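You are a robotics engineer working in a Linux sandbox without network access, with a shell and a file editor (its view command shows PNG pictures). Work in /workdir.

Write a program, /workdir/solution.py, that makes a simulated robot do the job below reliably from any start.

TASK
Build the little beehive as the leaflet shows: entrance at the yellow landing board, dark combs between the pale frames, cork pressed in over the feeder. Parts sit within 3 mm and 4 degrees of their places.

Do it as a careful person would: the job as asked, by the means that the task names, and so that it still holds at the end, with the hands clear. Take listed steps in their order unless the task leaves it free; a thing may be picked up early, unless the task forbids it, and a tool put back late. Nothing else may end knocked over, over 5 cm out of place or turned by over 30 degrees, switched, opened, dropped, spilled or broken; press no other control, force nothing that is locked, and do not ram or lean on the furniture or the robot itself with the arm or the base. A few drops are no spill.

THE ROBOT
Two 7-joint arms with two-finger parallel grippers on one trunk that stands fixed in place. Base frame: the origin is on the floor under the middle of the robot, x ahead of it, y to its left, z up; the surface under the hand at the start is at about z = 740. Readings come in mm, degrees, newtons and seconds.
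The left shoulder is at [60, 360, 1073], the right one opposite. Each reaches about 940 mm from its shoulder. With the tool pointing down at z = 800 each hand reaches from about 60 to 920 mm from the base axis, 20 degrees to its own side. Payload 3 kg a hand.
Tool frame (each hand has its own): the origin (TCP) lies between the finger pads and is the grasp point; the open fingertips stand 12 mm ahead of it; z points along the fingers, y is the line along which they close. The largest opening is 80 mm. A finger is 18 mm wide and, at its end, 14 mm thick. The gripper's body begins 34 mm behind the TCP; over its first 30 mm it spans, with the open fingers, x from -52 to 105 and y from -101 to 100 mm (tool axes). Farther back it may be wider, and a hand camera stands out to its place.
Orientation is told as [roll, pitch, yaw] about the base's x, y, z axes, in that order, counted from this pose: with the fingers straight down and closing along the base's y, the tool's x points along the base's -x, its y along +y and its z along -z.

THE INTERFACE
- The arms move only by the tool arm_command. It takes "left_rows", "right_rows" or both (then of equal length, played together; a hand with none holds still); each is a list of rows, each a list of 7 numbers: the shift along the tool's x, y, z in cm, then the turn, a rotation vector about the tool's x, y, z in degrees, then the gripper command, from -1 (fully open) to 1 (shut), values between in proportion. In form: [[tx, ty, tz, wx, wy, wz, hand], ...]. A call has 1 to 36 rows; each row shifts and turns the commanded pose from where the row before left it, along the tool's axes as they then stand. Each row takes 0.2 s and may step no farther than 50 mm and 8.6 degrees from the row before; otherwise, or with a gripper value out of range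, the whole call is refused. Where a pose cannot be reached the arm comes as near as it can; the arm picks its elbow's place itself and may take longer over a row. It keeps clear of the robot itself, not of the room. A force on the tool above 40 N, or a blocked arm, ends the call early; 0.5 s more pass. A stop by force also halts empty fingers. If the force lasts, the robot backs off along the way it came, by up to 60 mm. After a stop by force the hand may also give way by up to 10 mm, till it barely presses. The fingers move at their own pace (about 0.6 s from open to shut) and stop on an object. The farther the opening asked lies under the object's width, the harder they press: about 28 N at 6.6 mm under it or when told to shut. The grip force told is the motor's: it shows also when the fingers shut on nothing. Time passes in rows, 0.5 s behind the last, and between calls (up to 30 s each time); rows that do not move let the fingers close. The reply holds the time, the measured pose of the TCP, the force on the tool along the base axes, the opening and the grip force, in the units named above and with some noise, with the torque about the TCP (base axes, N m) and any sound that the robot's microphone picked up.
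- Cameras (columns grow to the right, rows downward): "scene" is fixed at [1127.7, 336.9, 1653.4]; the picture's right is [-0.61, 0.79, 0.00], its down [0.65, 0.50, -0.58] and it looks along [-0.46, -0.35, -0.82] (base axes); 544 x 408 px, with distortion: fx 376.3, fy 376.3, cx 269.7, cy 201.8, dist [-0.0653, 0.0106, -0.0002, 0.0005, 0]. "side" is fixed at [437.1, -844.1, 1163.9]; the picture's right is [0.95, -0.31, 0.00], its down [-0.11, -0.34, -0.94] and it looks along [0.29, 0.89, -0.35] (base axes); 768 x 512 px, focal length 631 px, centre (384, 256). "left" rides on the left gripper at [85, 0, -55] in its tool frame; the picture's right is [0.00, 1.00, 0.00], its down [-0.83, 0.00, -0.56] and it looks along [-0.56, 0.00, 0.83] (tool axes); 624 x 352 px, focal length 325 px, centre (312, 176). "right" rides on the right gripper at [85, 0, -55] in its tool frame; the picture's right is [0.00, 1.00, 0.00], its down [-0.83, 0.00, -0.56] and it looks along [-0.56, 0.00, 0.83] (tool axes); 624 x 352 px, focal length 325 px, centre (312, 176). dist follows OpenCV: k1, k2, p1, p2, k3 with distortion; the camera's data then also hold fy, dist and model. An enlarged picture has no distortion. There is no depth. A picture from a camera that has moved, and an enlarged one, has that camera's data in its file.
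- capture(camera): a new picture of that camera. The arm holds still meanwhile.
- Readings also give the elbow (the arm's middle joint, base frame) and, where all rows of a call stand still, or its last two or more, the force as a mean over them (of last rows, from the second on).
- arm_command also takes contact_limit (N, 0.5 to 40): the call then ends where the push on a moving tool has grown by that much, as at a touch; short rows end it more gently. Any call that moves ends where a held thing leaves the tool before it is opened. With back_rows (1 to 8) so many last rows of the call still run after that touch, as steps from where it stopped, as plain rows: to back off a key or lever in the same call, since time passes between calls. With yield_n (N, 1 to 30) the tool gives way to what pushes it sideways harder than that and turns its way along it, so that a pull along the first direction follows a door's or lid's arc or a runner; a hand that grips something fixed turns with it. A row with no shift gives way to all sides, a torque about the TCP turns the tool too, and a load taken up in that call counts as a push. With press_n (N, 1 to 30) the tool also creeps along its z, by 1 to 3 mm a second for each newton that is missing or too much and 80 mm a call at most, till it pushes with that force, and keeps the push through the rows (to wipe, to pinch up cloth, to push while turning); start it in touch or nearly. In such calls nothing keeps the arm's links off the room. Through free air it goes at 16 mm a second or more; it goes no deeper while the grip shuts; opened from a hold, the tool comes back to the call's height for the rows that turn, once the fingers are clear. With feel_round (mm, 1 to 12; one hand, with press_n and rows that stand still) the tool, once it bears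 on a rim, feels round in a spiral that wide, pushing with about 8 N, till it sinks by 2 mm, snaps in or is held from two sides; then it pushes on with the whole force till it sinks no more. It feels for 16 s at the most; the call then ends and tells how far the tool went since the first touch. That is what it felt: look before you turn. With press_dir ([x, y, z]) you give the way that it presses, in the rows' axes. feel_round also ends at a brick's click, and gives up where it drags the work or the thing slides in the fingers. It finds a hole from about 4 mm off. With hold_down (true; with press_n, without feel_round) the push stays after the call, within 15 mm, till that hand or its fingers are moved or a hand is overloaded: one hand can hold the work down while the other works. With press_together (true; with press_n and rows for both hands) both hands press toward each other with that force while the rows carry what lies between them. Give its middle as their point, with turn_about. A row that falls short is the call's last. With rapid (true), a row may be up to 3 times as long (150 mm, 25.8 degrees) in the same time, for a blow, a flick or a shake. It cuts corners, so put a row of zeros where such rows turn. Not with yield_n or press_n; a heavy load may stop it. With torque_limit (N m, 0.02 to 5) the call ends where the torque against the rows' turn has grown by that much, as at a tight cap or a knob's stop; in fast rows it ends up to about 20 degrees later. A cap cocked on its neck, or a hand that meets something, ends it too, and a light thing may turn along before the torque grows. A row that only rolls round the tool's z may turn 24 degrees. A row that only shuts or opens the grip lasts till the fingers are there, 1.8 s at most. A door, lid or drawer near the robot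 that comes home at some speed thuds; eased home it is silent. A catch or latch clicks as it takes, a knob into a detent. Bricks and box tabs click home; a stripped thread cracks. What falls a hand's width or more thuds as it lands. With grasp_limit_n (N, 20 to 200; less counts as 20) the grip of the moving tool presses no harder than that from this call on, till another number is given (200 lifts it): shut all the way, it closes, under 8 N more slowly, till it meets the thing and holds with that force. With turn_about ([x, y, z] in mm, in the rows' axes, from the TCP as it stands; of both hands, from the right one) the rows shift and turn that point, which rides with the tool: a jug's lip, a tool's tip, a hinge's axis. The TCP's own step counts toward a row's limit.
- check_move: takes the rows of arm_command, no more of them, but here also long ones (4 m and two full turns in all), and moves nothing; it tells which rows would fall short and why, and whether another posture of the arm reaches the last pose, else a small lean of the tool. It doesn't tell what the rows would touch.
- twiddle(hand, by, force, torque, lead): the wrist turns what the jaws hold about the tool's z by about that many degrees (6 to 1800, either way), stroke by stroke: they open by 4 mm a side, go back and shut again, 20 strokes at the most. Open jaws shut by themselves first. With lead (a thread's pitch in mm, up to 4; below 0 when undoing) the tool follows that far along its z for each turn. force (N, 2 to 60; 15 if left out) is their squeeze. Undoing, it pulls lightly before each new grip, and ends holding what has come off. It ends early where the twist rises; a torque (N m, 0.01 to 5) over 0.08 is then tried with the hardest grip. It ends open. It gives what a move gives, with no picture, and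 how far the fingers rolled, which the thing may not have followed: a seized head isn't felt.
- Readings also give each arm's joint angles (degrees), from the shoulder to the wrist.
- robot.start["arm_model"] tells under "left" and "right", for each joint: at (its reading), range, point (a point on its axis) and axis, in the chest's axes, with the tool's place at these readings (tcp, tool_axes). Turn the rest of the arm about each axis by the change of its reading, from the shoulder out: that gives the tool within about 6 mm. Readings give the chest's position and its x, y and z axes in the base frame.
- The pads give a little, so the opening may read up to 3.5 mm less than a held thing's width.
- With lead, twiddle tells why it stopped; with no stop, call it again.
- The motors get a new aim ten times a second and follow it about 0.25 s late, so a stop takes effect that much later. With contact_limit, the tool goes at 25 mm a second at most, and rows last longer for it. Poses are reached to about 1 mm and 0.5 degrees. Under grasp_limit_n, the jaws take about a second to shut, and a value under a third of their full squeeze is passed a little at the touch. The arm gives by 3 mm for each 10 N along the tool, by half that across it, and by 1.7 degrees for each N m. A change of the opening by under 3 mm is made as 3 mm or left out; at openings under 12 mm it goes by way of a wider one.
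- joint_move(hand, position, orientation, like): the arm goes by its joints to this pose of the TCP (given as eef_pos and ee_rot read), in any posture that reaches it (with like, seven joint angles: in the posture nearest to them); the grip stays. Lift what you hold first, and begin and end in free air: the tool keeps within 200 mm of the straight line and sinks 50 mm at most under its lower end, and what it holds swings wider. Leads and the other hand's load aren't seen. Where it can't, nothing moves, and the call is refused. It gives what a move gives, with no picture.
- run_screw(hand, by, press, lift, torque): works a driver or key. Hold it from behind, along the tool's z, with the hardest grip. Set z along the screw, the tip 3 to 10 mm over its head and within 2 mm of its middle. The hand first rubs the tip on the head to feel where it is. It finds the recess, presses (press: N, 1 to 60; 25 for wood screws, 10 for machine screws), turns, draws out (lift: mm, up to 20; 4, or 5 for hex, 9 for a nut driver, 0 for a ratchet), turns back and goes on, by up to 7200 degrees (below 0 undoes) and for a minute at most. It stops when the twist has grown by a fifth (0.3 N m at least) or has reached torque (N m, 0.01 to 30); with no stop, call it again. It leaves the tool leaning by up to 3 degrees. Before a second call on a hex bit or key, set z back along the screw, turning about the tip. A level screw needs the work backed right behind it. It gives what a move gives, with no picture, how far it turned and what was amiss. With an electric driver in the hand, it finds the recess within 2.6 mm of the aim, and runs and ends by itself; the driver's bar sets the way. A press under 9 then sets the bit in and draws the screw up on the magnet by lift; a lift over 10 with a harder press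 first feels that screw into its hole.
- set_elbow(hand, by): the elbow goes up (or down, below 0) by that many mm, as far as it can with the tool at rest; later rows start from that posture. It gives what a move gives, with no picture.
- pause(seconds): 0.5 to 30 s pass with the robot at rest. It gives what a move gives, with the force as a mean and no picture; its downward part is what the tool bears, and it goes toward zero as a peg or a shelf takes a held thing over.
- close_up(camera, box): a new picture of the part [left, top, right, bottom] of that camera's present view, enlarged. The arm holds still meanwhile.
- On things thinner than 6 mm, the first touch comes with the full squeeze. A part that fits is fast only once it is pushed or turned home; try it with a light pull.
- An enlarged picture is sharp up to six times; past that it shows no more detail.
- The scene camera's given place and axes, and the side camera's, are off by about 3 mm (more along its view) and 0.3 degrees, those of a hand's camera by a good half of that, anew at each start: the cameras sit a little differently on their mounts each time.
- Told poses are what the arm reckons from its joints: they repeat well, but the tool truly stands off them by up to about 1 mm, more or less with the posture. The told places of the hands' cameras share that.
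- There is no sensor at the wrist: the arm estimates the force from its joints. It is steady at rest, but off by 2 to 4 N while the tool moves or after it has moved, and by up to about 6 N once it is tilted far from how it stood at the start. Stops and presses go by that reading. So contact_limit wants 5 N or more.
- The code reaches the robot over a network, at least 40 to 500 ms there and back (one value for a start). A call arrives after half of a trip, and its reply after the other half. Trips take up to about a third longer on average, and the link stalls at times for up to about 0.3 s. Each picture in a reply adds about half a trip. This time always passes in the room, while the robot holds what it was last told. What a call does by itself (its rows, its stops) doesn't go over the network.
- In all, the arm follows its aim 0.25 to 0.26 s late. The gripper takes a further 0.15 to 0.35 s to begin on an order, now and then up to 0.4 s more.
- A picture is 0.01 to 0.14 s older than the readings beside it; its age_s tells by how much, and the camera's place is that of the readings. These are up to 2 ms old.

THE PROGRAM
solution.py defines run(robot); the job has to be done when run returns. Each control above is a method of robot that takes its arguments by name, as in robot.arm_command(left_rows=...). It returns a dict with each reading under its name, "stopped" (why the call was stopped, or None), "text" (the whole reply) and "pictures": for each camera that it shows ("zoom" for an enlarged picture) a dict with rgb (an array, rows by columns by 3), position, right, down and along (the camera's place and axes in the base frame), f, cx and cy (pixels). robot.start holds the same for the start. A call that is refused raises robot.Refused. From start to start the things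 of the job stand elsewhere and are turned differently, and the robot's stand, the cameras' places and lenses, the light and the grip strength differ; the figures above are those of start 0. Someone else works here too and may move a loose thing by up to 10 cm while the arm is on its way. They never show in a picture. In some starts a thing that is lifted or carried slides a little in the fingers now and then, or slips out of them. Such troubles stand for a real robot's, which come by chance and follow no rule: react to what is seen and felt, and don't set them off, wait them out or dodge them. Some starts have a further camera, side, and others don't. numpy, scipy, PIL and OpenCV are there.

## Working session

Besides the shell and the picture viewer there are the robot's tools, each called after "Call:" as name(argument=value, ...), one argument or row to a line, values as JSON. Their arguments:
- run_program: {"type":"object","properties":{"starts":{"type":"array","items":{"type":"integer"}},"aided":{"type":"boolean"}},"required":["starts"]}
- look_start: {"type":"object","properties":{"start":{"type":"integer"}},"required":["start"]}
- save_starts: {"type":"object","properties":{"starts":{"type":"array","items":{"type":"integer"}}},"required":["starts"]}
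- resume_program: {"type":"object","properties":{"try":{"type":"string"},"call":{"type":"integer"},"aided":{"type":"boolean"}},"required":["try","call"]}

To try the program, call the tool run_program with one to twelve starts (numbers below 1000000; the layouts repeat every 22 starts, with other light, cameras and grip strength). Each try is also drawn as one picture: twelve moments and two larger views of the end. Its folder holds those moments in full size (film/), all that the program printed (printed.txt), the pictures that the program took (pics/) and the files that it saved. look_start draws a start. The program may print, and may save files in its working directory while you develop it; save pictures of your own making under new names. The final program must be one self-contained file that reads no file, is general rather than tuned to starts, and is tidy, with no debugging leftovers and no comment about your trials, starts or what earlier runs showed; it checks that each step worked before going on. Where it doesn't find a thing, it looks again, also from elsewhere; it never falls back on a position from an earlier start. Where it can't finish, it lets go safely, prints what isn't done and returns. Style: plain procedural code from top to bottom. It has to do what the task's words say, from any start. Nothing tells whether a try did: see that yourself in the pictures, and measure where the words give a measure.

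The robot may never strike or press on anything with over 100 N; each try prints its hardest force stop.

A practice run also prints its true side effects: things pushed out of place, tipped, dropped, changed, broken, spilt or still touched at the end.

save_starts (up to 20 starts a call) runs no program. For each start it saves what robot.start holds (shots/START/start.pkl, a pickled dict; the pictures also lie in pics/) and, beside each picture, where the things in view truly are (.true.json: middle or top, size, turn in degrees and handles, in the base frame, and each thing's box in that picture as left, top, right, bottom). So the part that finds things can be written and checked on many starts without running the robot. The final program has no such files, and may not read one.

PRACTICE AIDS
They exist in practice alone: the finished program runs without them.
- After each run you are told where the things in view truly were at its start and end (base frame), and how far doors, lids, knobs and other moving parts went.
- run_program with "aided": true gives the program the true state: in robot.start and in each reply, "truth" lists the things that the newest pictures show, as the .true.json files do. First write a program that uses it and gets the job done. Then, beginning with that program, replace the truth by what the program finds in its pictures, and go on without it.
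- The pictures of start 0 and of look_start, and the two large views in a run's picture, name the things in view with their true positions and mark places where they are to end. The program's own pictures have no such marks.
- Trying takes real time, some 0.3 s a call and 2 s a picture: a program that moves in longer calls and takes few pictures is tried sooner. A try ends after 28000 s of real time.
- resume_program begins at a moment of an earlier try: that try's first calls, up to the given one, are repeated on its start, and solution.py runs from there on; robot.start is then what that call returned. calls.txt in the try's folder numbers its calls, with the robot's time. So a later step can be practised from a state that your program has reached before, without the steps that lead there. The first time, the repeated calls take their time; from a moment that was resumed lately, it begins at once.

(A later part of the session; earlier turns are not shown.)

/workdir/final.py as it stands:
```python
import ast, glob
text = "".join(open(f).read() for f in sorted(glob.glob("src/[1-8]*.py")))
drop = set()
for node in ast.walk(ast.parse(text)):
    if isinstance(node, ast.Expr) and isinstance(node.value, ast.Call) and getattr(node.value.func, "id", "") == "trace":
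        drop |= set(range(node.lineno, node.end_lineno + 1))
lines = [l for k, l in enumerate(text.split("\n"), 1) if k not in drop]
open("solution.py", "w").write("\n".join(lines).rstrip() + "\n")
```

View /workdir/runs/072_start2044/film.png

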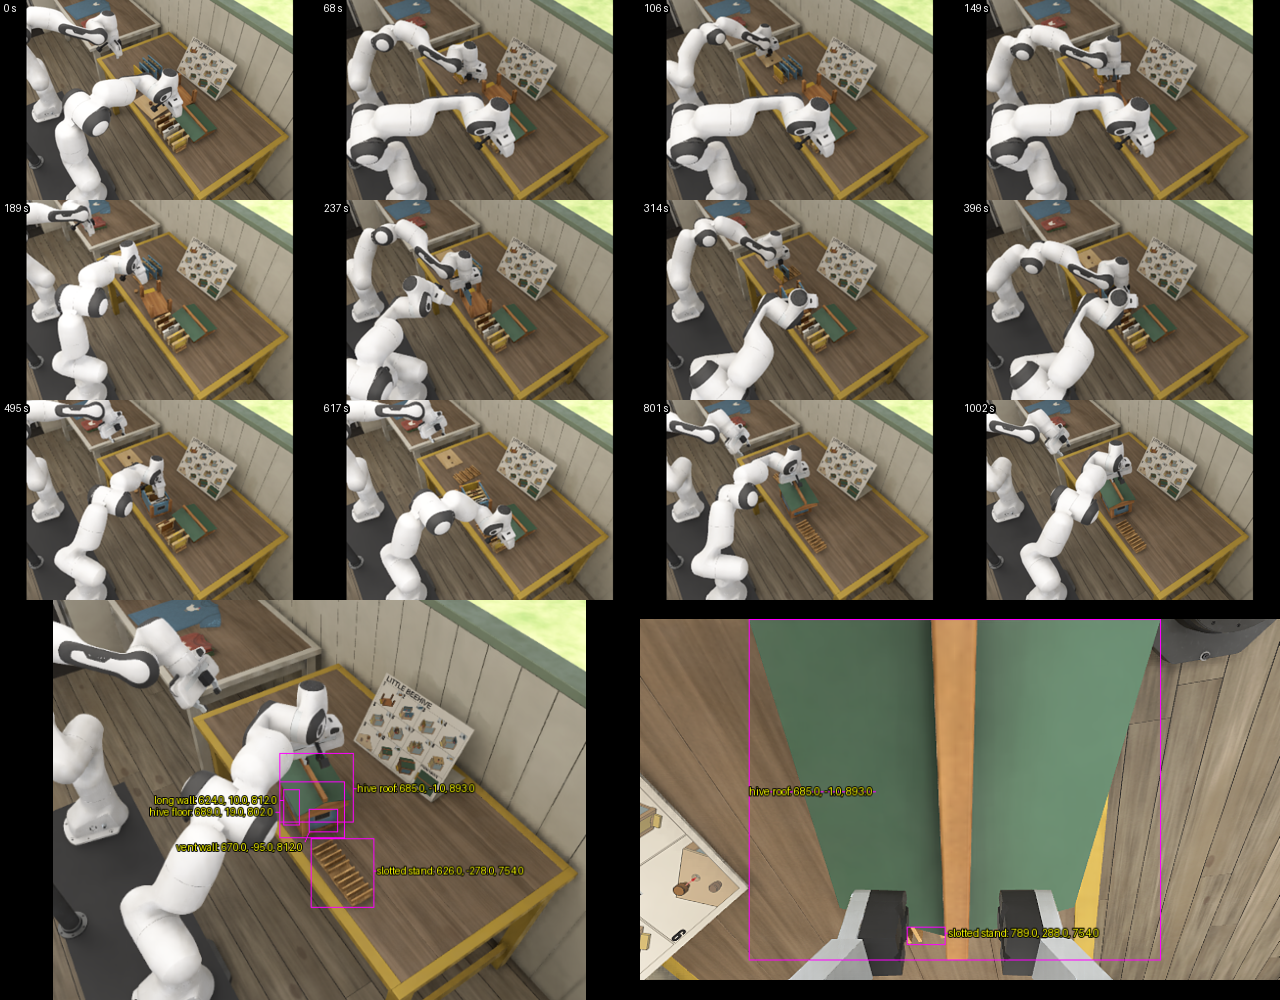

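```bash
cd /workdir && python3 final.py && cp solution.py final_073.py && python3 -c "import solution; print('ok')" && grep -n -i -E "trace|truth|open\(|pickle" solution.py; awk 'length>130' solution.py | wc -l; wc -l solution.py
```

```text
ok
0
2230 solution.py
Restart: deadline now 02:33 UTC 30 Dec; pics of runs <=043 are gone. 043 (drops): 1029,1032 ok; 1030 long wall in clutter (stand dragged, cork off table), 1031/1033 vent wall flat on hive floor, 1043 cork
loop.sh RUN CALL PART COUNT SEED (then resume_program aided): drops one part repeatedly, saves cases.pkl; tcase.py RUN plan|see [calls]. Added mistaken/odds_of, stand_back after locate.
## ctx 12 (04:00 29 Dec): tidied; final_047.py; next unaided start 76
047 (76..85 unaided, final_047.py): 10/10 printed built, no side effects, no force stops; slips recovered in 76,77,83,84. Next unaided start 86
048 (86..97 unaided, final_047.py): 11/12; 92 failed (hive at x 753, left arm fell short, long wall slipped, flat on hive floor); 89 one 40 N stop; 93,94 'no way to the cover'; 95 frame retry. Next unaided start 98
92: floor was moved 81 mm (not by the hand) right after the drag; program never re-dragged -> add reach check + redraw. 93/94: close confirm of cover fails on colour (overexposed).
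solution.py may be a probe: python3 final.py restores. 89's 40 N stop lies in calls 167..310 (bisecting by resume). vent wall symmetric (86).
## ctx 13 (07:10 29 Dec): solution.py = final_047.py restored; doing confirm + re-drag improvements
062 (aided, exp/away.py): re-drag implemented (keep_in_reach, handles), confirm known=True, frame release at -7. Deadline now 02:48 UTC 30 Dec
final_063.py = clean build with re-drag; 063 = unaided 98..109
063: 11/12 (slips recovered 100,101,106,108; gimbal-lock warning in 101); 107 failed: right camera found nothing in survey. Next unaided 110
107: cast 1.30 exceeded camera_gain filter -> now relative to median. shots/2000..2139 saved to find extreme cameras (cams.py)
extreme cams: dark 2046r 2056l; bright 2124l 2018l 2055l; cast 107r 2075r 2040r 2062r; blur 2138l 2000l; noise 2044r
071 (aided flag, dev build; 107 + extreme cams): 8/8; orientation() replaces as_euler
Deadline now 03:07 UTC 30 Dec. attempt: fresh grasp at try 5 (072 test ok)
```

```bash
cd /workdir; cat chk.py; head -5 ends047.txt
```

```text
import sys, numpy as np
names = "long long entrance vent pale comb comb pale feeder cover roof cork".split()
seats = {"long": [(0, 62.5, 812), (0, -62.5, 812)], "entrance": [(-96, 0, 812)], "vent": [(96, 0, 812)], "pale": [(32, 0, 812), (-64, 0, 812)],
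         "comb": [(0, 0, 812), (-32, 0, 812)], "feeder": [(64, 0, 812)], "cover": [(0, 0, 876)], "roof": [(0, 0, 893)], "cork": [(64, 0, 873)]}
for line in open(sys.argv[1]):
    head, rest = line.split("|")
    s, fx, fy, fa = map(float, head.split())
    c, n = np.cos(np.radians(fa)), np.sin(np.radians(fa))
    o = np.array([fx + 19 * c, fy + 19 * n])
    worst, turn, used = (0, ""), 0, set()
    for name, p in zip(names, rest.split(";")):
        x, y, z, a = map(float, p.split())
        d = np.array([x, y]) - o
        l = np.array([c * d[0] + n * d[1], -n * d[0] + c * d[1], z])
        k = min(seats[name], key=lambda q: np.linalg.norm(l - q))
        used.add((name, k))
        worst = max(worst, (round(np.linalg.norm(l - k), 1), name))
        if name != "cork":
            turn = max(turn, abs((a - fa + 45) % 90 - 45))
    print(int(s), "worst offset", worst, "worst turn", turn, "distinct seats", len(used))
76 664 0 -100 | 599 -8 812 -100; 722 -29 812 80; 677 76 812 -10; 644 -113 812 -10; 671 45 812 -10; 661 -18 812 -10; 666 12 812 -10; 655 -50 812 -10; 650 -81 812 -10; 661 -18 876 -100; 660 -18 893 -100; 650 -81 873 -96
77 669 29 -100 | 605 20 812 -100; 728 0 812 80; 682 105 812 -10; 650 -84 812 -10; 661 -22 812 -9; 666 9 812 -10; 671 42 812 -10; 677 74 812 -10; 655 -53 812 -10; 666 11 876 -100; 666 11 893 -100; 655 -52 873 -104
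78 663 27 -100 | 598 20 812 -100; 721 -3 812 80; 677 103 812 -10; 642 -86 812 -10; 654 -23 812 -11; 665 39 812 -10; 660 7 812 -11; 671 71 812 169; 648 -55 812 -10; 660 9 876 -100; 659 9 893 -101; 649 -54 873 -90
79 664 27 -100 | 599 18 812 -100; 722 -3 812 81; 677 103 812 -10; 645 -87 812 -10; 671 71 812 -10; 660 8 812 -9; 666 39 812 -10; 655 -23 812 -10; 651 -55 812 -10; 660 9 876 -100; 661 9 893 -100; 650 -54 873 -105
80 653 38 -99 | 588 30 812 -99; 712 10 812 81; 665 114 812 -9; 635 -76 812 -9; 660 83 812 171; 650 20 812 -9; 655 52 812 -9; 646 -12 812 -9; 641 -43 812 -9; 650 20 876 -99; 650 19 893 -99; 640 -43 873 -99
```

Call:
run_program(
  starts=[110,111,112,113,114,115,116,117,118,119,120,121],
)

```text
start 110: the program ran to its end; ended at 789 s after 400 calls; force stops 0; side effects: none; picture: runs/073_start110/film.png
truly, at the start (base frame, mm): hive floor middle [846.0, 10.0, 802.0], turned -96.0 degrees; long wall middle [729.0, 327.0, 802.0], turned 115.0 degrees; long wall middle [777.0, 349.0, 802.0], turned 115.0 degrees; entrance wall middle [638.0, 285.0, 802.0], turned -65.0 degrees; vent wall middle [685.0, 307.0, 802.0], turned -65.0 degrees; foundation frame middle [616.0, -391.0, 794.0], turned -5.0 degrees; comb frame middle [628.0, -241.0, 794.0], turned -5.0 degrees; comb frame middle [632.0, -191.0, 794.0], turned -5.0 degrees; foundation frame middle [620.0, -341.0, 794.0], turned -5.0 degrees; frame feeder middle [624.0, -291.0, 794.0], turned -5.0 degrees; inner cover middle [644.0, 11.0, 757.0], turned -82.0 degrees; hive roof middle [828.0, -302.0, 780.0], turned -90.0 degrees; cork middle [705.0, 164.0, 752.0], turned -85.0 degrees; slotted stand middle [624.0, -291.0, 754.0], turned -5.0 degrees; slotted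 stand middle [709.0, 318.0, 754.0], turned -65.0 degrees
truly, at the end (base frame, mm): hive floor middle [673.0, -12.0, 802.0], turned -100.0 degrees; long wall middle [608.0, -20.0, 812.0], turned -100.0 degrees; long wall middle [732.0, -41.0, 812.0], turned 80.0 degrees; entrance wall middle [687.0, 63.0, 812.0], turned -10.0 degrees; vent wall middle [654.0, -126.0, 812.0], turned -10.0 degrees; foundation frame middle [680.0, 32.0, 812.0], turned -10.0 degrees; comb frame middle [670.0, -31.0, 812.0], turned -9.0 degrees; comb frame middle [676.0, 0.0, 812.0], turned -10.0 degrees; foundation frame middle [665.0, -63.0, 812.0], turned -10.0 degrees; frame feeder middle [659.0, -93.0, 812.0], turned -10.0 degrees; inner cover middle [670.0, -30.0, 876.0], turned -100.0 degrees; hive roof middle [670.0, -31.0, 893.0], turned -100.0 degrees; cork middle [659.0, -94.0, 873.0], turned -81.0 degrees
Setback: the comb 2 did not go between the walls
The hive is built.

start 111: the program ran to its end; ended at 1678 s after 449 calls; force stops 7, the hardest at 40 N; side effects: none; picture: runs/073_start111/film.png
truly, at the start (base frame, mm): hive floor middle [854.0, 30.0, 802.0], turned -106.0 degrees; long wall middle [796.0, 333.0, 802.0], turned 114.0 degrees; long wall middle [844.0, 353.0, 802.0], turned 114.0 degrees; entrance wall middle [704.0, 292.0, 802.0], turned -66.0 degrees; vent wall middle [752.0, 313.0, 802.0], turned -66.0 degrees; foundation frame middle [628.0, -435.0, 794.0], turned -4.0 degrees; comb frame middle [639.0, -285.0, 794.0], turned -4.0 degrees; comb frame middle [642.0, -236.0, 794.0], turned -4.0 degrees; foundation frame middle [632.0, -385.0, 794.0], turned -4.0 degrees; frame feeder middle [635.0, -335.0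, 794.0], turned -4.0 degrees; inner cover middle [635.0, -11.0, 757.0], turned -94.0 degrees; hive roof middle [856.0, -269.0, 780.0], turned -93.0 degrees; cork middle [627.0, 196.0, 752.0], turned -92.0 degrees; slotted stand middle [635.0, -335.0, 754.0], turned -4.0 degrees; slotted stand middle [776.0, 324.0, 754.0], turned -66.0 degrees
truly, at the end (base frame, mm): hive floor middle [578.0, 33.0, 802.0], turned -105.0 degrees; long wall middle [584.0, 62.0, 768.0], turned -107.0 degrees; long wall middle [844.0, 353.0, 802.0], turned 114.0 degrees; entrance wall middle [704.0, 292.0, 802.0], turned -66.0 degrees; vent wall middle [752.0, 313.0, 802.0], turned -66.0 degrees; foundation frame middle [628.0, -435.0, 794.0], turned -4.0 degrees; comb frame middle [639.0, -285.0, 794.0], turned -4.0 degrees; comb frame middle [642.0, -236.0, 794.0], turned -4.0 degrees; foundation frame middle [632.0, -385.0, 794.0], turned -4.0 degrees; frame feeder middle [635.0, -335.0, 794.0], turned -4.0 degrees; inner cover middle [679.0, 579.0, 757.0], turned -89.0 degrees; hive roof middle [856.0, -269.0, 780.0], turned -93.0 degrees; cork middle [627.0, 196.0, 752.0], turned -92.0 degrees
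Setback: the long wall 2 slipped out of the fingers
Stopped: the long wall 2 could not be got back
Not fitted: long wall 1, long wall 2, entrance wall, vent wall, feeder, comb 1, comb 2, pale frame 1, pale frame 2, cover, cork, roof

start 112: the program ran to its end; ended at 791 s after 386 calls; force stops 0; side effects: none; picture: runs/073_start112/film.png
truly, at the start (base frame, mm): hive floor middle [870.0, 30.0, 802.0], turned -109.0 degrees; long wall middle [748.0, 299.0, 802.0], turned 73.0 degrees; long wall middle [797.0, 284.0, 802.0], turned 73.0 degrees; entrance wall middle [652.0, 328.0, 802.0], turned -107.0 degrees; vent wall middle [701.0, 313.0, 802.0], turned -107.0 degrees; foundation frame middle [632.0, -448.0, 794.0], turned -4.0 degrees; comb frame middle [642.0, -299.0, 794.0], turned -4.0 degrees; comb frame middle [646.0, -249.0, 794.0], turned -4.0 degrees; foundation frame middle [636.0, -399.0, 794.0], turned -4.0 degrees; frame feeder middle [639.0, -349.0, 794.0], turned -4.0 degrees; inner cover middle [656.0, -32.0, 757.0], turned -90.0 degrees; hive roof middle [838.0, -296.0, 780.0], turned -100.0 degrees; cork middle [607.0, 173.0, 752.0], turned -84.0 degrees; slotted stand middle [639.0, -349.0, 754.0], turned -4.0 degrees
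truly, at the end (base frame, mm): hive floor middle [666.0, 9.0, 802.0], turned -100.0 degrees; long wall middle [601.0, 1.0, 812.0], turned -100.0 degrees; long wall middle [724.0, -21.0, 812.0], turned 80.0 degrees; entrance wall middle [680.0, 84.0, 812.0], turned -10.0 degrees; vent wall middle [645.0, -104.0, 812.0], turned -10.0 degrees; foundation frame middle [673.0, 53.0, 812.0], turned -10.0 degrees; comb frame middle [668.0, 22.0, 812.0], turned -10.0 degrees; comb frame middle [662.0, -10.0, 812.0], turned -10.0 degrees; foundation frame middle [656.0, -41.0, 812.0], turned -10.0 degrees; frame feeder middle [652.0, -74.0, 812.0], turned -10.0 degrees; inner cover middle [662.0, -9.0, 876.0], turned -100.0 degrees; hive roof middle [663.0, -10.0, 893.0], turned -101.0 degrees; cork middle [650.0, -72.0, 873.0], turned -82.0 degrees; slotted stand middle [639.0, -349.0, 754.0], turned -4.0 degrees
The hive is built.

start 113: the program ran to its end; ended at 1085 s after 433 calls; force stops 0; side effects: none; picture: runs/073_start113/film.png
truly, at the start (base frame, mm): hive floor middle [878.0, 11.0, 802.0], turned -95.0 degrees; long wall middle [720.0, 320.0, 802.0], turned 102.0 degrees; long wall middle [771.0, 331.0, 802.0], turned 102.0 degrees; entrance wall middle [622.0, 300.0, 802.0], turned -78.0 degrees; vent wall middle [673.0, 310.0, 802.0], turned -78.0 degrees; foundation frame middle [612.0, -369.0, 794.0], turned -1.0 degrees; comb frame middle [614.0, -219.0, 794.0], turned -1.0 degrees; comb frame middle [614.0, -169.0, 794.0], turned -1.0 degrees; foundation frame middle [613.0, -319.0, 794.0], turned -1.0 degrees; frame feeder middle [613.0, -269.0, 794.0], turned -1.0 degrees; inner cover middle [673.0, 21.0,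 757.0], turned -87.0 degrees; hive roof middle [832.0, -304.0, 780.0], turned -109.0 degrees; cork middle [608.0, 184.0, 752.0], turned -84.0 degrees; slotted stand middle [613.0, -269.0, 754.0], turned -1.0 degrees; slotted stand middle [698.0, 316.0, 754.0], turned -78.0 degrees
truly, at the end (base frame, mm): hive floor middle [670.0, 19.0, 802.0], turned -99.0 degrees; long wall middle [605.0, 11.0, 812.0], turned -99.0 degrees; long wall middle [729.0, -10.0, 812.0], turned 81.0 degrees; entrance wall middle [682.0, 95.0, 812.0], turned -9.0 degrees; vent wall middle [652.0, -95.0, 812.0], turned -9.0 degrees; foundation frame middle [677.0, 64.0, 812.0], turned -9.0 degrees; comb frame middle [672.0, 32.0, 812.0], turned -9.0 degrees; comb frame middle [667.0, 1.0, 812.0], turned -10.0 degrees; foundation frame middle [663.0, -31.0, 812.0], turned -9.0 degrees; frame feeder middle [657.0, -63.0, 812.0], turned -9.0 degrees; inner cover middle [667.0, 0.0, 876.0], turned -99.0 degrees; hive roof middle [667.0, 0.0, 893.0], turned -99.0 degrees; cork middle [657.0, -63.0, 873.0], turned -99.0 degrees
Setback: the long wall 1 slipped out of the fingers
Setback: the feeder slipped out of the fingers
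Setback: the roof slipped out of the fingers
The hive is built.

start 114: the program ran to its end; ended at 1018 s after 419 calls; force stops 0; side effects: none; picture: runs/073_start114/film.png
truly, at the start (base frame, mm): hive floor middle [856.0, 38.0, 802.0], turned -78.0 degrees; long wall middle [808.0, 306.0, 802.0], turned 96.0 degrees; long wall middle [860.0, 312.0, 802.0], turned 96.0 degrees; entrance wall middle [709.0, 296.0, 802.0], turned -84.0 degrees; vent wall middle [760.0, 301.0, 802.0], turned -84.0 degrees; foundation frame middle [624.0, -359.0, 794.0], turned 2.0 degrees; comb frame middle [617.0, -209.0, 794.0], turned 2.0 degrees; comb frame middle [615.0, -159.0, 794.0], turned 2.0 degrees; foundation frame middle [622.0, -309.0, 794.0], turned 2.0 degrees; frame feeder middle [619.0, -259.0, 794.0], turned 2.0 degrees; inner cover middle [638.0, 12.0, 757.0], turned -96.0 degrees; hive roof middle [853.0, -288.0, 780.0], turned -96.0 degrees; cork middle [632.0, 223.0, 752.0], turned -94.0 degrees; slotted stand middle [619.0, -259.0, 754.0], turned 2.0 degrees; slotted stand middle [786.0, 304.0, 754.0], turned -84.0 degrees
truly, at the end (base frame, mm): hive floor middle [665.0, 39.0, 802.0], turned -100.0 degrees; long wall middle [600.0, 31.0, 812.0], turned -100.0 degrees; long wall middle [724.0, 9.0, 812.0], turned 80.0 degrees; entrance wall middle [678.0, 115.0, 812.0], turned -10.0 degrees; vent wall middle [645.0, -75.0, 812.0], turned -10.0 degrees; foundation frame middle [674.0, 83.0, 812.0], turned 170.0 degrees; comb frame middle [668.0, 52.0, 812.0], turned -10.0 degrees; comb frame middle [662.0, 20.0, 812.0], turned -10.0 degrees; foundation frame middle [657.0, -11.0, 812.0], turned -10.0 degrees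; frame feeder middle [650.0, -43.0, 812.0], turned -10.0 degrees; inner cover middle [662.0, 20.0, 876.0], turned -100.0 degrees; hive roof middle [662.0, 21.0, 893.0], turned -100.0 degrees; cork middle [651.0, -43.0, 873.0], turned -120.0 degrees
Setback: the pale frame 1 slipped out of the fingers
The hive is built.

start 115: the program ran to its end; ended at 789 s after 391 calls; force stops 0; side effects: none; picture: runs/073_start115/film.png
truly, at the start (base frame, mm): hive floor middle [850.0, 54.0, 802.0], turned -89.0 degrees; long wall middle [693.0, 292.0, 802.0], turned 89.0 degrees; long wall middle [745.0, 291.0, 802.0], turned 89.0 degrees; entrance wall middle [593.0, 294.0, 802.0], turned -91.0 degrees; vent wall middle [645.0, 293.0, 802.0], turned -91.0 degrees; foundation frame middle [620.0, -424.0, 794.0], turned 0.0 degrees; comb frame middle [620.0, -274.0, 794.0], turned 0.0 degrees; comb frame middle [620.0, -224.0, 794.0], turned 0.0 degrees; foundation frame middle [620.0, -374.0, 794.0], turned 0.0 degrees; frame feeder middle [620.0, -324.0, 794.0], turned 0.0 degrees; inner cover middle [658.0, -9.0, 757.0], turned -87.0 degrees; hive roof middle [827.0, -288.0, 780.0], turned -85.0 degrees; cork middle [633.0, 195.0, 752.0], turned -72.0 degrees; slotted stand middle [620.0, -324.0, 754.0], turned 0.0 degrees; slotted stand middle [671.0, 293.0, 754.0], turned -91.0 degrees
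truly, at the end (base frame, mm): hive floor middle [667.0, 9.0, 802.0], turned -100.0 degrees; long wall middle [603.0, 2.0, 812.0], turned -100.0 degrees; long wall middle [725.0, -20.0, 812.0], turned 80.0 degrees; entrance wall middle [681.0, 85.0, 812.0], turned -10.0 degrees; vent wall middle [647.0, -104.0, 812.0], turned -10.0 degrees; foundation frame middle [675.0, 53.0, 812.0], turned -10.0 degrees; comb frame middle [665.0, -9.0, 812.0], turned -10.0 degrees; comb frame middle [670.0, 22.0, 812.0], turned -10.0 degrees; foundation frame middle [658.0, -41.0, 812.0], turned -10.0 degrees; frame feeder middle [653.0, -72.0, 812.0], turned -10.0 degrees; inner cover middle [664.0, -10.0, 876.0], turned -100.0 degrees; hive roof middle [664.0, -10.0, 893.0], turned -100.0 degrees; cork middle [652.0, -73.0, 873.0], turned -105.0 degrees
The hive is built.

start 116: the program ran to its end; ended at 1076 s after 513 calls; force stops 0; side effects: none; picture: runs/073_start116/film.png
truly, at the start (base frame, mm): hive floor middle [872.0, -4.0, 802.0], turned -79.0 degrees; long wall middle [815.0, 264.0, 802.0], turned 120.0 degrees; long wall middle [860.0, 290.0, 802.0], turned 120.0 degrees; entrance wall middle [728.0, 214.0, 802.0], turned -60.0 degrees; vent wall middle [773.0, 240.0, 802.0], turned -60.0 degrees; foundation frame middle [639.0, -346.0, 794.0], turned -2.0 degrees; comb frame middle [644.0, -196.0, 794.0], turned -2.0 degrees; comb frame middle [646.0, -146.0, 794.0], turned -2.0 degrees; foundation frame middle [640.0, -296.0, 794.0], turned -2.0 degrees; frame feeder middle [642.0, -246.0, 794.0], turned -2.0 degrees; inner cover middle [668.0, 15.0, 757.0], turned -90.0 degrees; hive roof middle [863.0, -289.0, 780.0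], turned -94.0 degrees; cork middle [573.0, 167.0, 752.0], turned -115.0 degrees; slotted stand middle [642.0, -246.0, 754.0], turned -2.0 degrees; slotted stand middle [795.0, 253.0, 754.0], turned -60.0 degrees
truly, at the end (base frame, mm): hive floor middle [679.0, 20.0, 802.0], turned -100.0 degrees; long wall middle [614.0, 13.0, 812.0], turned -100.0 degrees; long wall middle [737.0, -10.0, 812.0], turned 80.0 degrees; entrance wall middle [693.0, 95.0, 812.0], turned -10.0 degrees; vent wall middle [658.0, -94.0, 812.0], turned -10.0 degrees; foundation frame middle [670.0, -31.0, 812.0], turned -10.0 degrees; comb frame middle [681.0, 32.0, 812.0], turned -11.0 degrees; comb frame middle [676.0, 1.0, 812.0], turned -10.0 degrees; foundation frame middle [688.0, 64.0, 812.0], turned -10.0 degrees; frame feeder middle [664.0, -61.0, 812.0], turned -10.0 degrees; inner cover middle [677.0, 2.0, 876.0], turned -100.0 degrees; hive roof middle [675.0, 1.0, 893.0], turned -101.0 degrees; cork middle [666.0, -61.0, 873.0], turned -147.0 degrees
Setback: the entrance wall met a post
Setback: the entrance wall met a post
Setback: the entrance wall met a post
Setback: the entrance wall met a post
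Setback: the entrance wall met a post
Setback: the pale frame 2 slipped out of the fingers
The hive is built.

start 117: the program ran to its end; ended at 864 s after 406 calls; force stops 1, the hardest at 40 N; side effects: none; picture: runs/073_start117/film.png
truly, at the start (base frame, mm): hive floor middle [878.0, 16.0, 802.0], turned -96.0 degrees; long wall middle [781.0, 331.0, 802.0], turned 126.0 degrees; long wall middle [823.0, 362.0, 802.0], turned 126.0 degrees; entrance wall middle [700.0, 272.0, 802.0], turned -54.0 degrees; vent wall middle [742.0, 303.0, 802.0], turned -54.0 degrees; foundation frame middle [608.0, -413.0, 794.0], turned -3.0 degrees; comb frame middle [615.0, -263.0, 794.0], turned -3.0 degrees; comb frame middle [618.0, -213.0, 794.0], turned -3.0 degrees; foundation frame middle [610.0, -363.0, 794.0], turned -3.0 degrees; frame feeder middle [613.0, -313.0, 794.0], turned -3.0 degrees; inner cover middle [696.0, 5.0, 757.0], turned -90.0 degrees; hive roof middle [841.0, -308.0, 780.0], turned -106.0 degrees; cork middle [612.0, 175.0, 752.0], turned -101.0 degrees; slotted stand middle [613.0, -313.0, 754.0], turned -3.0 degrees; slotted stand middle [763.0, 318.0, 754.0], turned -54.0 degrees
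truly, at the end (base frame, mm): hive floor middle [692.0, 28.0, 802.0], turned -100.0 degrees; long wall middle [627.0, 21.0, 812.0], turned -100.0 degrees; long wall middle [750.0, -2.0, 812.0], turned 80.0 degrees; entrance wall middle [705.0, 104.0, 812.0], turned -10.0 degrees; vent wall middle [671.0, -85.0, 812.0], turned -10.0 degrees; foundation frame middle [700.0, 72.0, 812.0], turned -10.0 degrees; comb frame middle [688.0, 9.0, 812.0], turned -10.0 degrees; comb frame middle [694.0, 41.0, 812.0], turned -10.0 degrees; foundation frame middle [683.0, -22.0, 812.0], turned -11.0 degrees; frame feeder middle [678.0, -54.0, 812.0], turned -10.0 degrees; inner cover middle [688.0, 9.0, 876.0], turned -100.0 degrees; hive roof middle [688.0, 9.0, 893.0], turned -100.0 degrees; cork middle [676.0, -54.0, 873.0], turned -107.0 degrees
Setback: the comb 1 slipped out of the fingers
Setback: the comb 1 slipped out of the fingers
The hive is built.

start 118: the program ran to its end; ended at 813 s after 386 calls; force stops 0; side effects: none; picture: runs/073_start118/film.png
truly, at the start (base frame, mm): hive floor middle [852.0, -2.0, 802.0], turned -107.0 degrees; long wall middle [810.0, 332.0, 802.0], turned 119.0 degrees; long wall middle [856.0, 358.0, 802.0], turned 119.0 degrees; entrance wall middle [723.0, 283.0, 802.0], turned -61.0 degrees; vent wall middle [768.0, 309.0, 802.0], turned -61.0 degrees; foundation frame middle [621.0, -425.0, 794.0], turned -2.0 degrees; comb frame middle [626.0, -275.0, 794.0], turned -2.0 degrees; comb frame middle [627.0, -225.0, 794.0], turned -2.0 degrees; foundation frame middle [623.0, -375.0, 794.0], turned -2.0 degrees; frame feeder middle [624.0, -325.0, 794.0], turned -2.0 degrees; inner cover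 middle [637.0, 26.0, 757.0], turned -91.0 degrees; hive roof middle [844.0, -294.0, 780.0], turned -88.0 degrees; cork middle [591.0, 227.0, 752.0], turned -106.0 degrees; slotted stand middle [624.0, -325.0, 754.0], turned -2.0 degrees; slotted stand middle [791.0, 321.0, 754.0], turned -61.0 degrees
truly, at the end (base frame, mm): hive floor middle [669.0, 30.0, 802.0], turned -100.0 degrees; long wall middle [605.0, 23.0, 812.0], turned -100.0 degrees; long wall middle [728.0, 1.0, 812.0], turned 80.0 degrees; entrance wall middle [683.0, 106.0, 812.0], turned -10.0 degrees; vent wall middle [649.0, -83.0, 812.0], turned -10.0 degrees; foundation frame middle [678.0, 74.0, 812.0], turned 170.0 degrees; comb frame middle [666.0, 11.0, 812.0], turned -10.0 degrees; comb frame middle [672.0, 43.0, 812.0], turned -10.0 degrees; foundation frame middle [661.0, -20.0, 812.0], turned -10.0 degrees; frame feeder middle [655.0, -52.0, 812.0], turned -10.0 degrees; inner cover middle [668.0, 11.0, 876.0], turned -100.0 degrees; hive roof middle [666.0, 11.0, 893.0], turned -100.0 degrees; cork middle [657.0, -52.0, 873.0], turned -116.0 degrees
The hive is built.

start 119: the program ran to its end; ended at 937 s after 412 calls; force stops 0; side effects: none; picture: runs/073_start119/film.png
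truly, at the start (base frame, mm): hive floor middle [857.0, -12.0, 802.0], turned -88.0 degrees; long wall middle [768.0, 295.0, 802.0], turned 90.0 degrees; long wall middle [820.0, 294.0, 802.0], turned 90.0 degrees; entrance wall middle [668.0, 296.0, 802.0], turned -90.0 degrees; vent wall middle [720.0, 295.0, 802.0], turned -90.0 degrees; foundation frame middle [622.0, -418.0, 794.0], turned -4.0 degrees; comb frame middle [631.0, -268.0, 794.0], turned -4.0 degrees; comb frame middle [635.0, -218.0, 794.0], turned -4.0 degrees; foundation frame middle [625.0, -368.0, 794.0], turned -4.0 degrees; frame feeder middle [628.0, -318.0, 794.0], turned -4.0 degrees; inner cover middle [645.0, -41.0, 757.0], turned -85.0 degrees; hive roof middle [821.0, -302.0, 780.0], turned -92.0 degrees; cork middle [603.0, 128.0, 752.0], turned -111.0 degrees; slotted stand middle [628.0, -318.0, 754.0], turned -4.0 degrees; slotted stand middle [746.0, 295.0, 754.0], turned -90.0 degrees
truly, at the end (base frame, mm): hive floor middle [669.0, -12.0, 802.0], turned -101.0 degrees; long wall middle [604.0, -19.0, 812.0], turned -101.0 degrees; long wall middle [727.0, -42.0, 812.0], turned 79.0 degrees; entrance wall middle [683.0, 63.0, 812.0], turned -11.0 degrees; vent wall middle [647.0, -125.0, 812.0], turned -11.0 degrees; foundation frame middle [678.0, 32.0, 812.0], turned -11.0 degrees; comb frame middle [671.0, 1.0, 812.0], turned -11.0 degrees; comb frame middle [665.0, -31.0, 812.0], turned -10.0 degrees; foundation frame middle [660.0, -62.0, 812.0], turned -11.0 degrees; frame feeder middle [653.0, -94.0, 812.0], turned -10.0 degrees; inner cover middle [665.0, -31.0, 876.0], turned -100.0 degrees; hive roof middle [666.0, -30.0, 893.0], turned -101.0 degrees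; cork middle [653.0, -94.0, 873.0], turned -112.0 degrees
Setback: the comb 2 slipped out of the fingers
The hive is built.

start 120: the program ran to its end; ended at 873 s after 383 calls; force stops 0; side effects: none; picture: runs/073_start120/film.png
truly, at the start (base frame, mm): hive floor middle [848.0, 17.0, 802.0], turned -99.0 degrees; long wall middle [803.0, 276.0, 802.0], turned 92.0 degrees; long wall middle [855.0, 278.0, 802.0], turned 92.0 degrees; entrance wall middle [703.0, 272.0, 802.0], turned -88.0 degrees; vent wall middle [755.0, 274.0, 802.0], turned -88.0 degrees; foundation frame middle [630.0, -407.0, 794.0], turned 3.0 degrees; comb frame middle [622.0, -257.0, 794.0], turned 3.0 degrees; comb frame middle [620.0, -207.0, 794.0], turned 3.0 degrees; foundation frame middle [627.0, -357.0, 794.0], turned 3.0 degrees; frame feeder middle [625.0, -307.0, 794.0], turned 3.0 degrees; inner cover middle [631.0, -29.0, 757.0], turned -90.0 degrees; hive roof middle [840.0, -326.0, 780.0], turned -95.0 degrees; cork middle [610.0, 164.0, 752.0], turned -70.0 degrees; slotted stand middle [625.0, -307.0, 754.0], turned 3.0 degrees; slotted stand middle [781.0, 275.0, 754.0], turned -88.0 degrees
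truly, at the end (base frame, mm): hive floor middle [670.0, -1.0, 802.0], turned -99.0 degrees; long wall middle [605.0, -10.0, 812.0], turned -99.0 degrees; long wall middle [729.0, -31.0, 812.0], turned 81.0 degrees; entrance wall middle [683.0, 75.0, 812.0], turned -9.0 degrees; vent wall middle [651.0, -114.0, 812.0], turned -9.0 degrees; foundation frame middle [677.0, 43.0, 812.0], turned -9.0 degrees; comb frame middle [667.0, -20.0, 812.0], turned -10.0 degrees; comb frame middle [672.0, 11.0, 812.0], turned -9.0 degrees; foundation frame middle [661.0, -51.0, 812.0], turned -10.0 degrees; frame feeder middle [657.0, -83.0, 812.0], turned -9.0 degrees; inner cover middle [667.0, -20.0, 876.0], turned -100.0 degrees; hive roof middle [666.0, -20.0, 893.0], turned -99.0 degrees; cork middle [656.0, -83.0, 873.0], turned -98.0 degrees
The hive is built.

start 121: the program ran to its end; ended at 760 s after 381 calls; force stops 0; side effects: none; picture: runs/073_start121/film.png
truly, at the start (base frame, mm): hive floor middle [876.0, -15.0, 802.0], turned -84.0 degrees; long wall middle [794.0, 270.0, 802.0], turned 78.0 degrees; long wall middle [845.0, 259.0, 802.0], turned 78.0 degrees; entrance wall middle [695.0, 290.0, 802.0], turned -102.0 degrees; vent wall middle [746.0, 280.0, 802.0], turned -102.0 degrees; foundation frame middle [620.0, -439.0, 794.0], turned -7.0 degrees; comb frame middle [639.0, -291.0, 794.0], turned -7.0 degrees; comb frame middle [645.0, -241.0, 794.0], turned -7.0 degrees; foundation frame middle [626.0, -390.0, 794.0], turned -7.0 degrees; frame feeder middle [632.0, -340.0, 794.0], turned -7.0 degrees; inner cover middle [644.0, 9.0, 757.0], turned -93.0 degrees; hive roof middle [838.0, -332.0, 780.0],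 turned -90.0 degrees; cork middle [628.0, 254.0, 752.0], turned -81.0 degrees; slotted stand middle [772.0, 275.0, 754.0], turned -102.0 degrees; slotted stand middle [632.0, -340.0, 754.0], turned -7.0 degrees
truly, at the end (base frame, mm): hive floor middle [670.0, 28.0, 802.0], turned -100.0 degrees; long wall middle [605.0, 20.0, 812.0], turned -100.0 degrees; long wall middle [728.0, -2.0, 812.0], turned 80.0 degrees; entrance wall middle [683.0, 104.0, 812.0], turned -10.0 degrees; vent wall middle [650.0, -86.0, 812.0], turned -10.0 degrees; foundation frame middle [661.0, -23.0, 812.0], turned -10.0 degrees; comb frame middle [666.0, 9.0, 812.0], turned -10.0 degrees; comb frame middle [673.0, 41.0, 812.0], turned -9.0 degrees; foundation frame middle [678.0, 72.0, 812.0], turned -10.0 degrees; frame feeder middle [656.0, -55.0, 812.0], turned -10.0 degrees; inner cover middle [667.0, 10.0, 876.0], turned -100.0 degrees; hive roof middle [667.0, 9.0, 893.0], turned -100.0 degrees; cork middle [656.0, -53.0, 873.0], turned -108.0 degrees
The hive is built.
```

```bash
cd /workdir
cat > ends073.txt <<'EOF'
110 673 -12 -100 | 608 -20 812 -100; 732 -41 812 80; 687 63 812 -10; 654 -126 812 -10; 680 32 812 -10; 670 -31 812 -9; 676 0 812 -10; 665 -63 812 -10; 659 -93 812 -10; 670 -30 876 -100; 670 -31 893 -100; 659 -94 873 -81
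112 666 9 -100 | 601 1 812 -100; 724 -21 812 80; 680 84 812 -10; 645 -104 812 -10; 673 53 812 -10; 668 22 812 -10; 662 -10 812 -10; 656 -41 812 -10; 652 -74 812 -10; 662 -9 876 -100; 663 -10 893 -101; 650 -72 873 -82
113 670 19 -99 | 605 11 812 -99; 729 -10 812 81; 682 95 812 -9; 652 -95 812 -9; 677 64 812 -9; 672 32 812 -9; 667 1 812 -10; 663 -31 812 -9; 657 -63 812 -9; 667 0 876 -99; 667 0 893 -99; 657 -63 873 -99
114 665 39 -100 | 600 31 812 -100; 724 9 812 80; 678 115 812 -10; 645 -75 812 -10; 674 83 812 170; 668 52 812 -10; 662 20 812 -10; 657 -11 812 -10; 650 -43 812 -10; 662 20 876 -100; 662 21 893 -100; 651 -43 873 -120
115 667 9 -100 | 603 2 812 -100; 725 -20 812 80; 681 85 812 -10; 647 -104 812 -10; 675 53 812 -10; 665 -9 812 -10; 670 22 812 -10; 658 -41 812 -10; 653 -72 812 -10; 664 -10 876 -100; 664 -10 893 -100; 652 -73 873 -105
116 679 20 -100 | 614 13 812 -100; 737 -10 812 80; 693 95 812 -10; 658 -94 812 -10; 670 -31 812 -10; 681 32 812 -11; 676 1 812 -10; 688 64 812 -10; 664 -61 812 -10; 677 2 876 -100; 675 1 893 -101; 666 -61 873 -147
117 692 28 -100 | 627 21 812 -100; 750 -2 812 80; 705 104 812 -10; 671 -85 812 -10; 700 72 812 -10; 688 9 812 -10; 694 41 812 -10; 683 -22 812 -11; 678 -54 812 -10; 688 9 876 -100; 688 9 893 -100; 676 -54 873 -107
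118 669 30 -100 | 605 23 812 -100; 728 1 812 80; 683 106 812 -10; 649 -83 812 -10; 678 74 812 170; 666 11 812 -10; 672 43 812 -10; 661 -20 812 -10; 655 -52 812 -10; 668 11 876 -100; 666 11 893 -100; 657 -52 873 -116
119 669 -12 -101 | 604 -19 812 -101; 727 -42 812 79; 683 63 812 -11; 647 -125 812 -11; 678 32 812 -11; 671 1 812 -11; 665 -31 812 -10; 660 -62 812 -11; 653 -94 812 -10; 665 -31 876 -100; 666 -30 893 -101; 653 -94 873 -112
120 670 -1 -99 | 605 -10 812 -99; 729 -31 812 81; 683 75 812 -9; 651 -114 812 -9; 677 43 812 -9; 667 -20 812 -10; 672 11 812 -9; 661 -51 812 -10; 657 -83 812 -9; 667 -20 876 -100; 666 -20 893 -99; 656 -83 873 -98
121 670 28 -100 | 605 20 812 -100; 728 -2 812 80; 683 104 812 -10; 650 -86 812 -10; 661 -23 812 -10; 666 9 812 -10; 673 41 812 -9; 678 72 812 -10; 656 -55 812 -10; 667 10 876 -100; 667 9 893 -100; 656 -53 873 -108
EOF
python3 chk.py ends073.txt; ls runs/073_start111; cat runs/073_start111/printed.txt; grep -n -i -E "stop|force" runs/073_start111/calls.txt | head -30
```

```text
110 worst offset (np.float64(1.2), 'vent') worst turn 1.0 distinct seats 12
112 worst offset (np.float64(1.8), 'cork') worst turn 1.0 distinct seats 12
113 worst offset (np.float64(1.0), 'pale') worst turn 1.0 distinct seats 12
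114 worst offset (np.float64(1.2), 'pale') worst turn 0 distinct seats 12
115 worst offset (np.float64(1.5), 'comb') worst turn 0 distinct seats 12
116 worst offset (np.float64(1.6), 'cork') worst turn 1.0 distinct seats 12
117 worst offset (np.float64(1.6), 'cork') worst turn 1.0 distinct seats 12
118 worst offset (np.float64(2.4), 'cork') worst turn 0 distinct seats 12
119 worst offset (np.float64(0.9), 'roof') worst turn 1.0 distinct seats 12
120 worst offset (np.float64(1.5), 'long') worst turn 1.0 distinct seats 12
121 worst offset (np.float64(1.3), 'feeder') worst turn 1.0 distinct seats 12
calls.txt
film
film.png
pics
printed.txt
solution.py
Setback: the long wall 2 slipped out of the fingers
Stopped: the long wall 2 could not be got back
Not fitted: long wall 1, long wall 2, entrance wall, vent wall, feeder, comb 1, comb 2, pale frame 1, pale frame 2, cover, cork, roof
```

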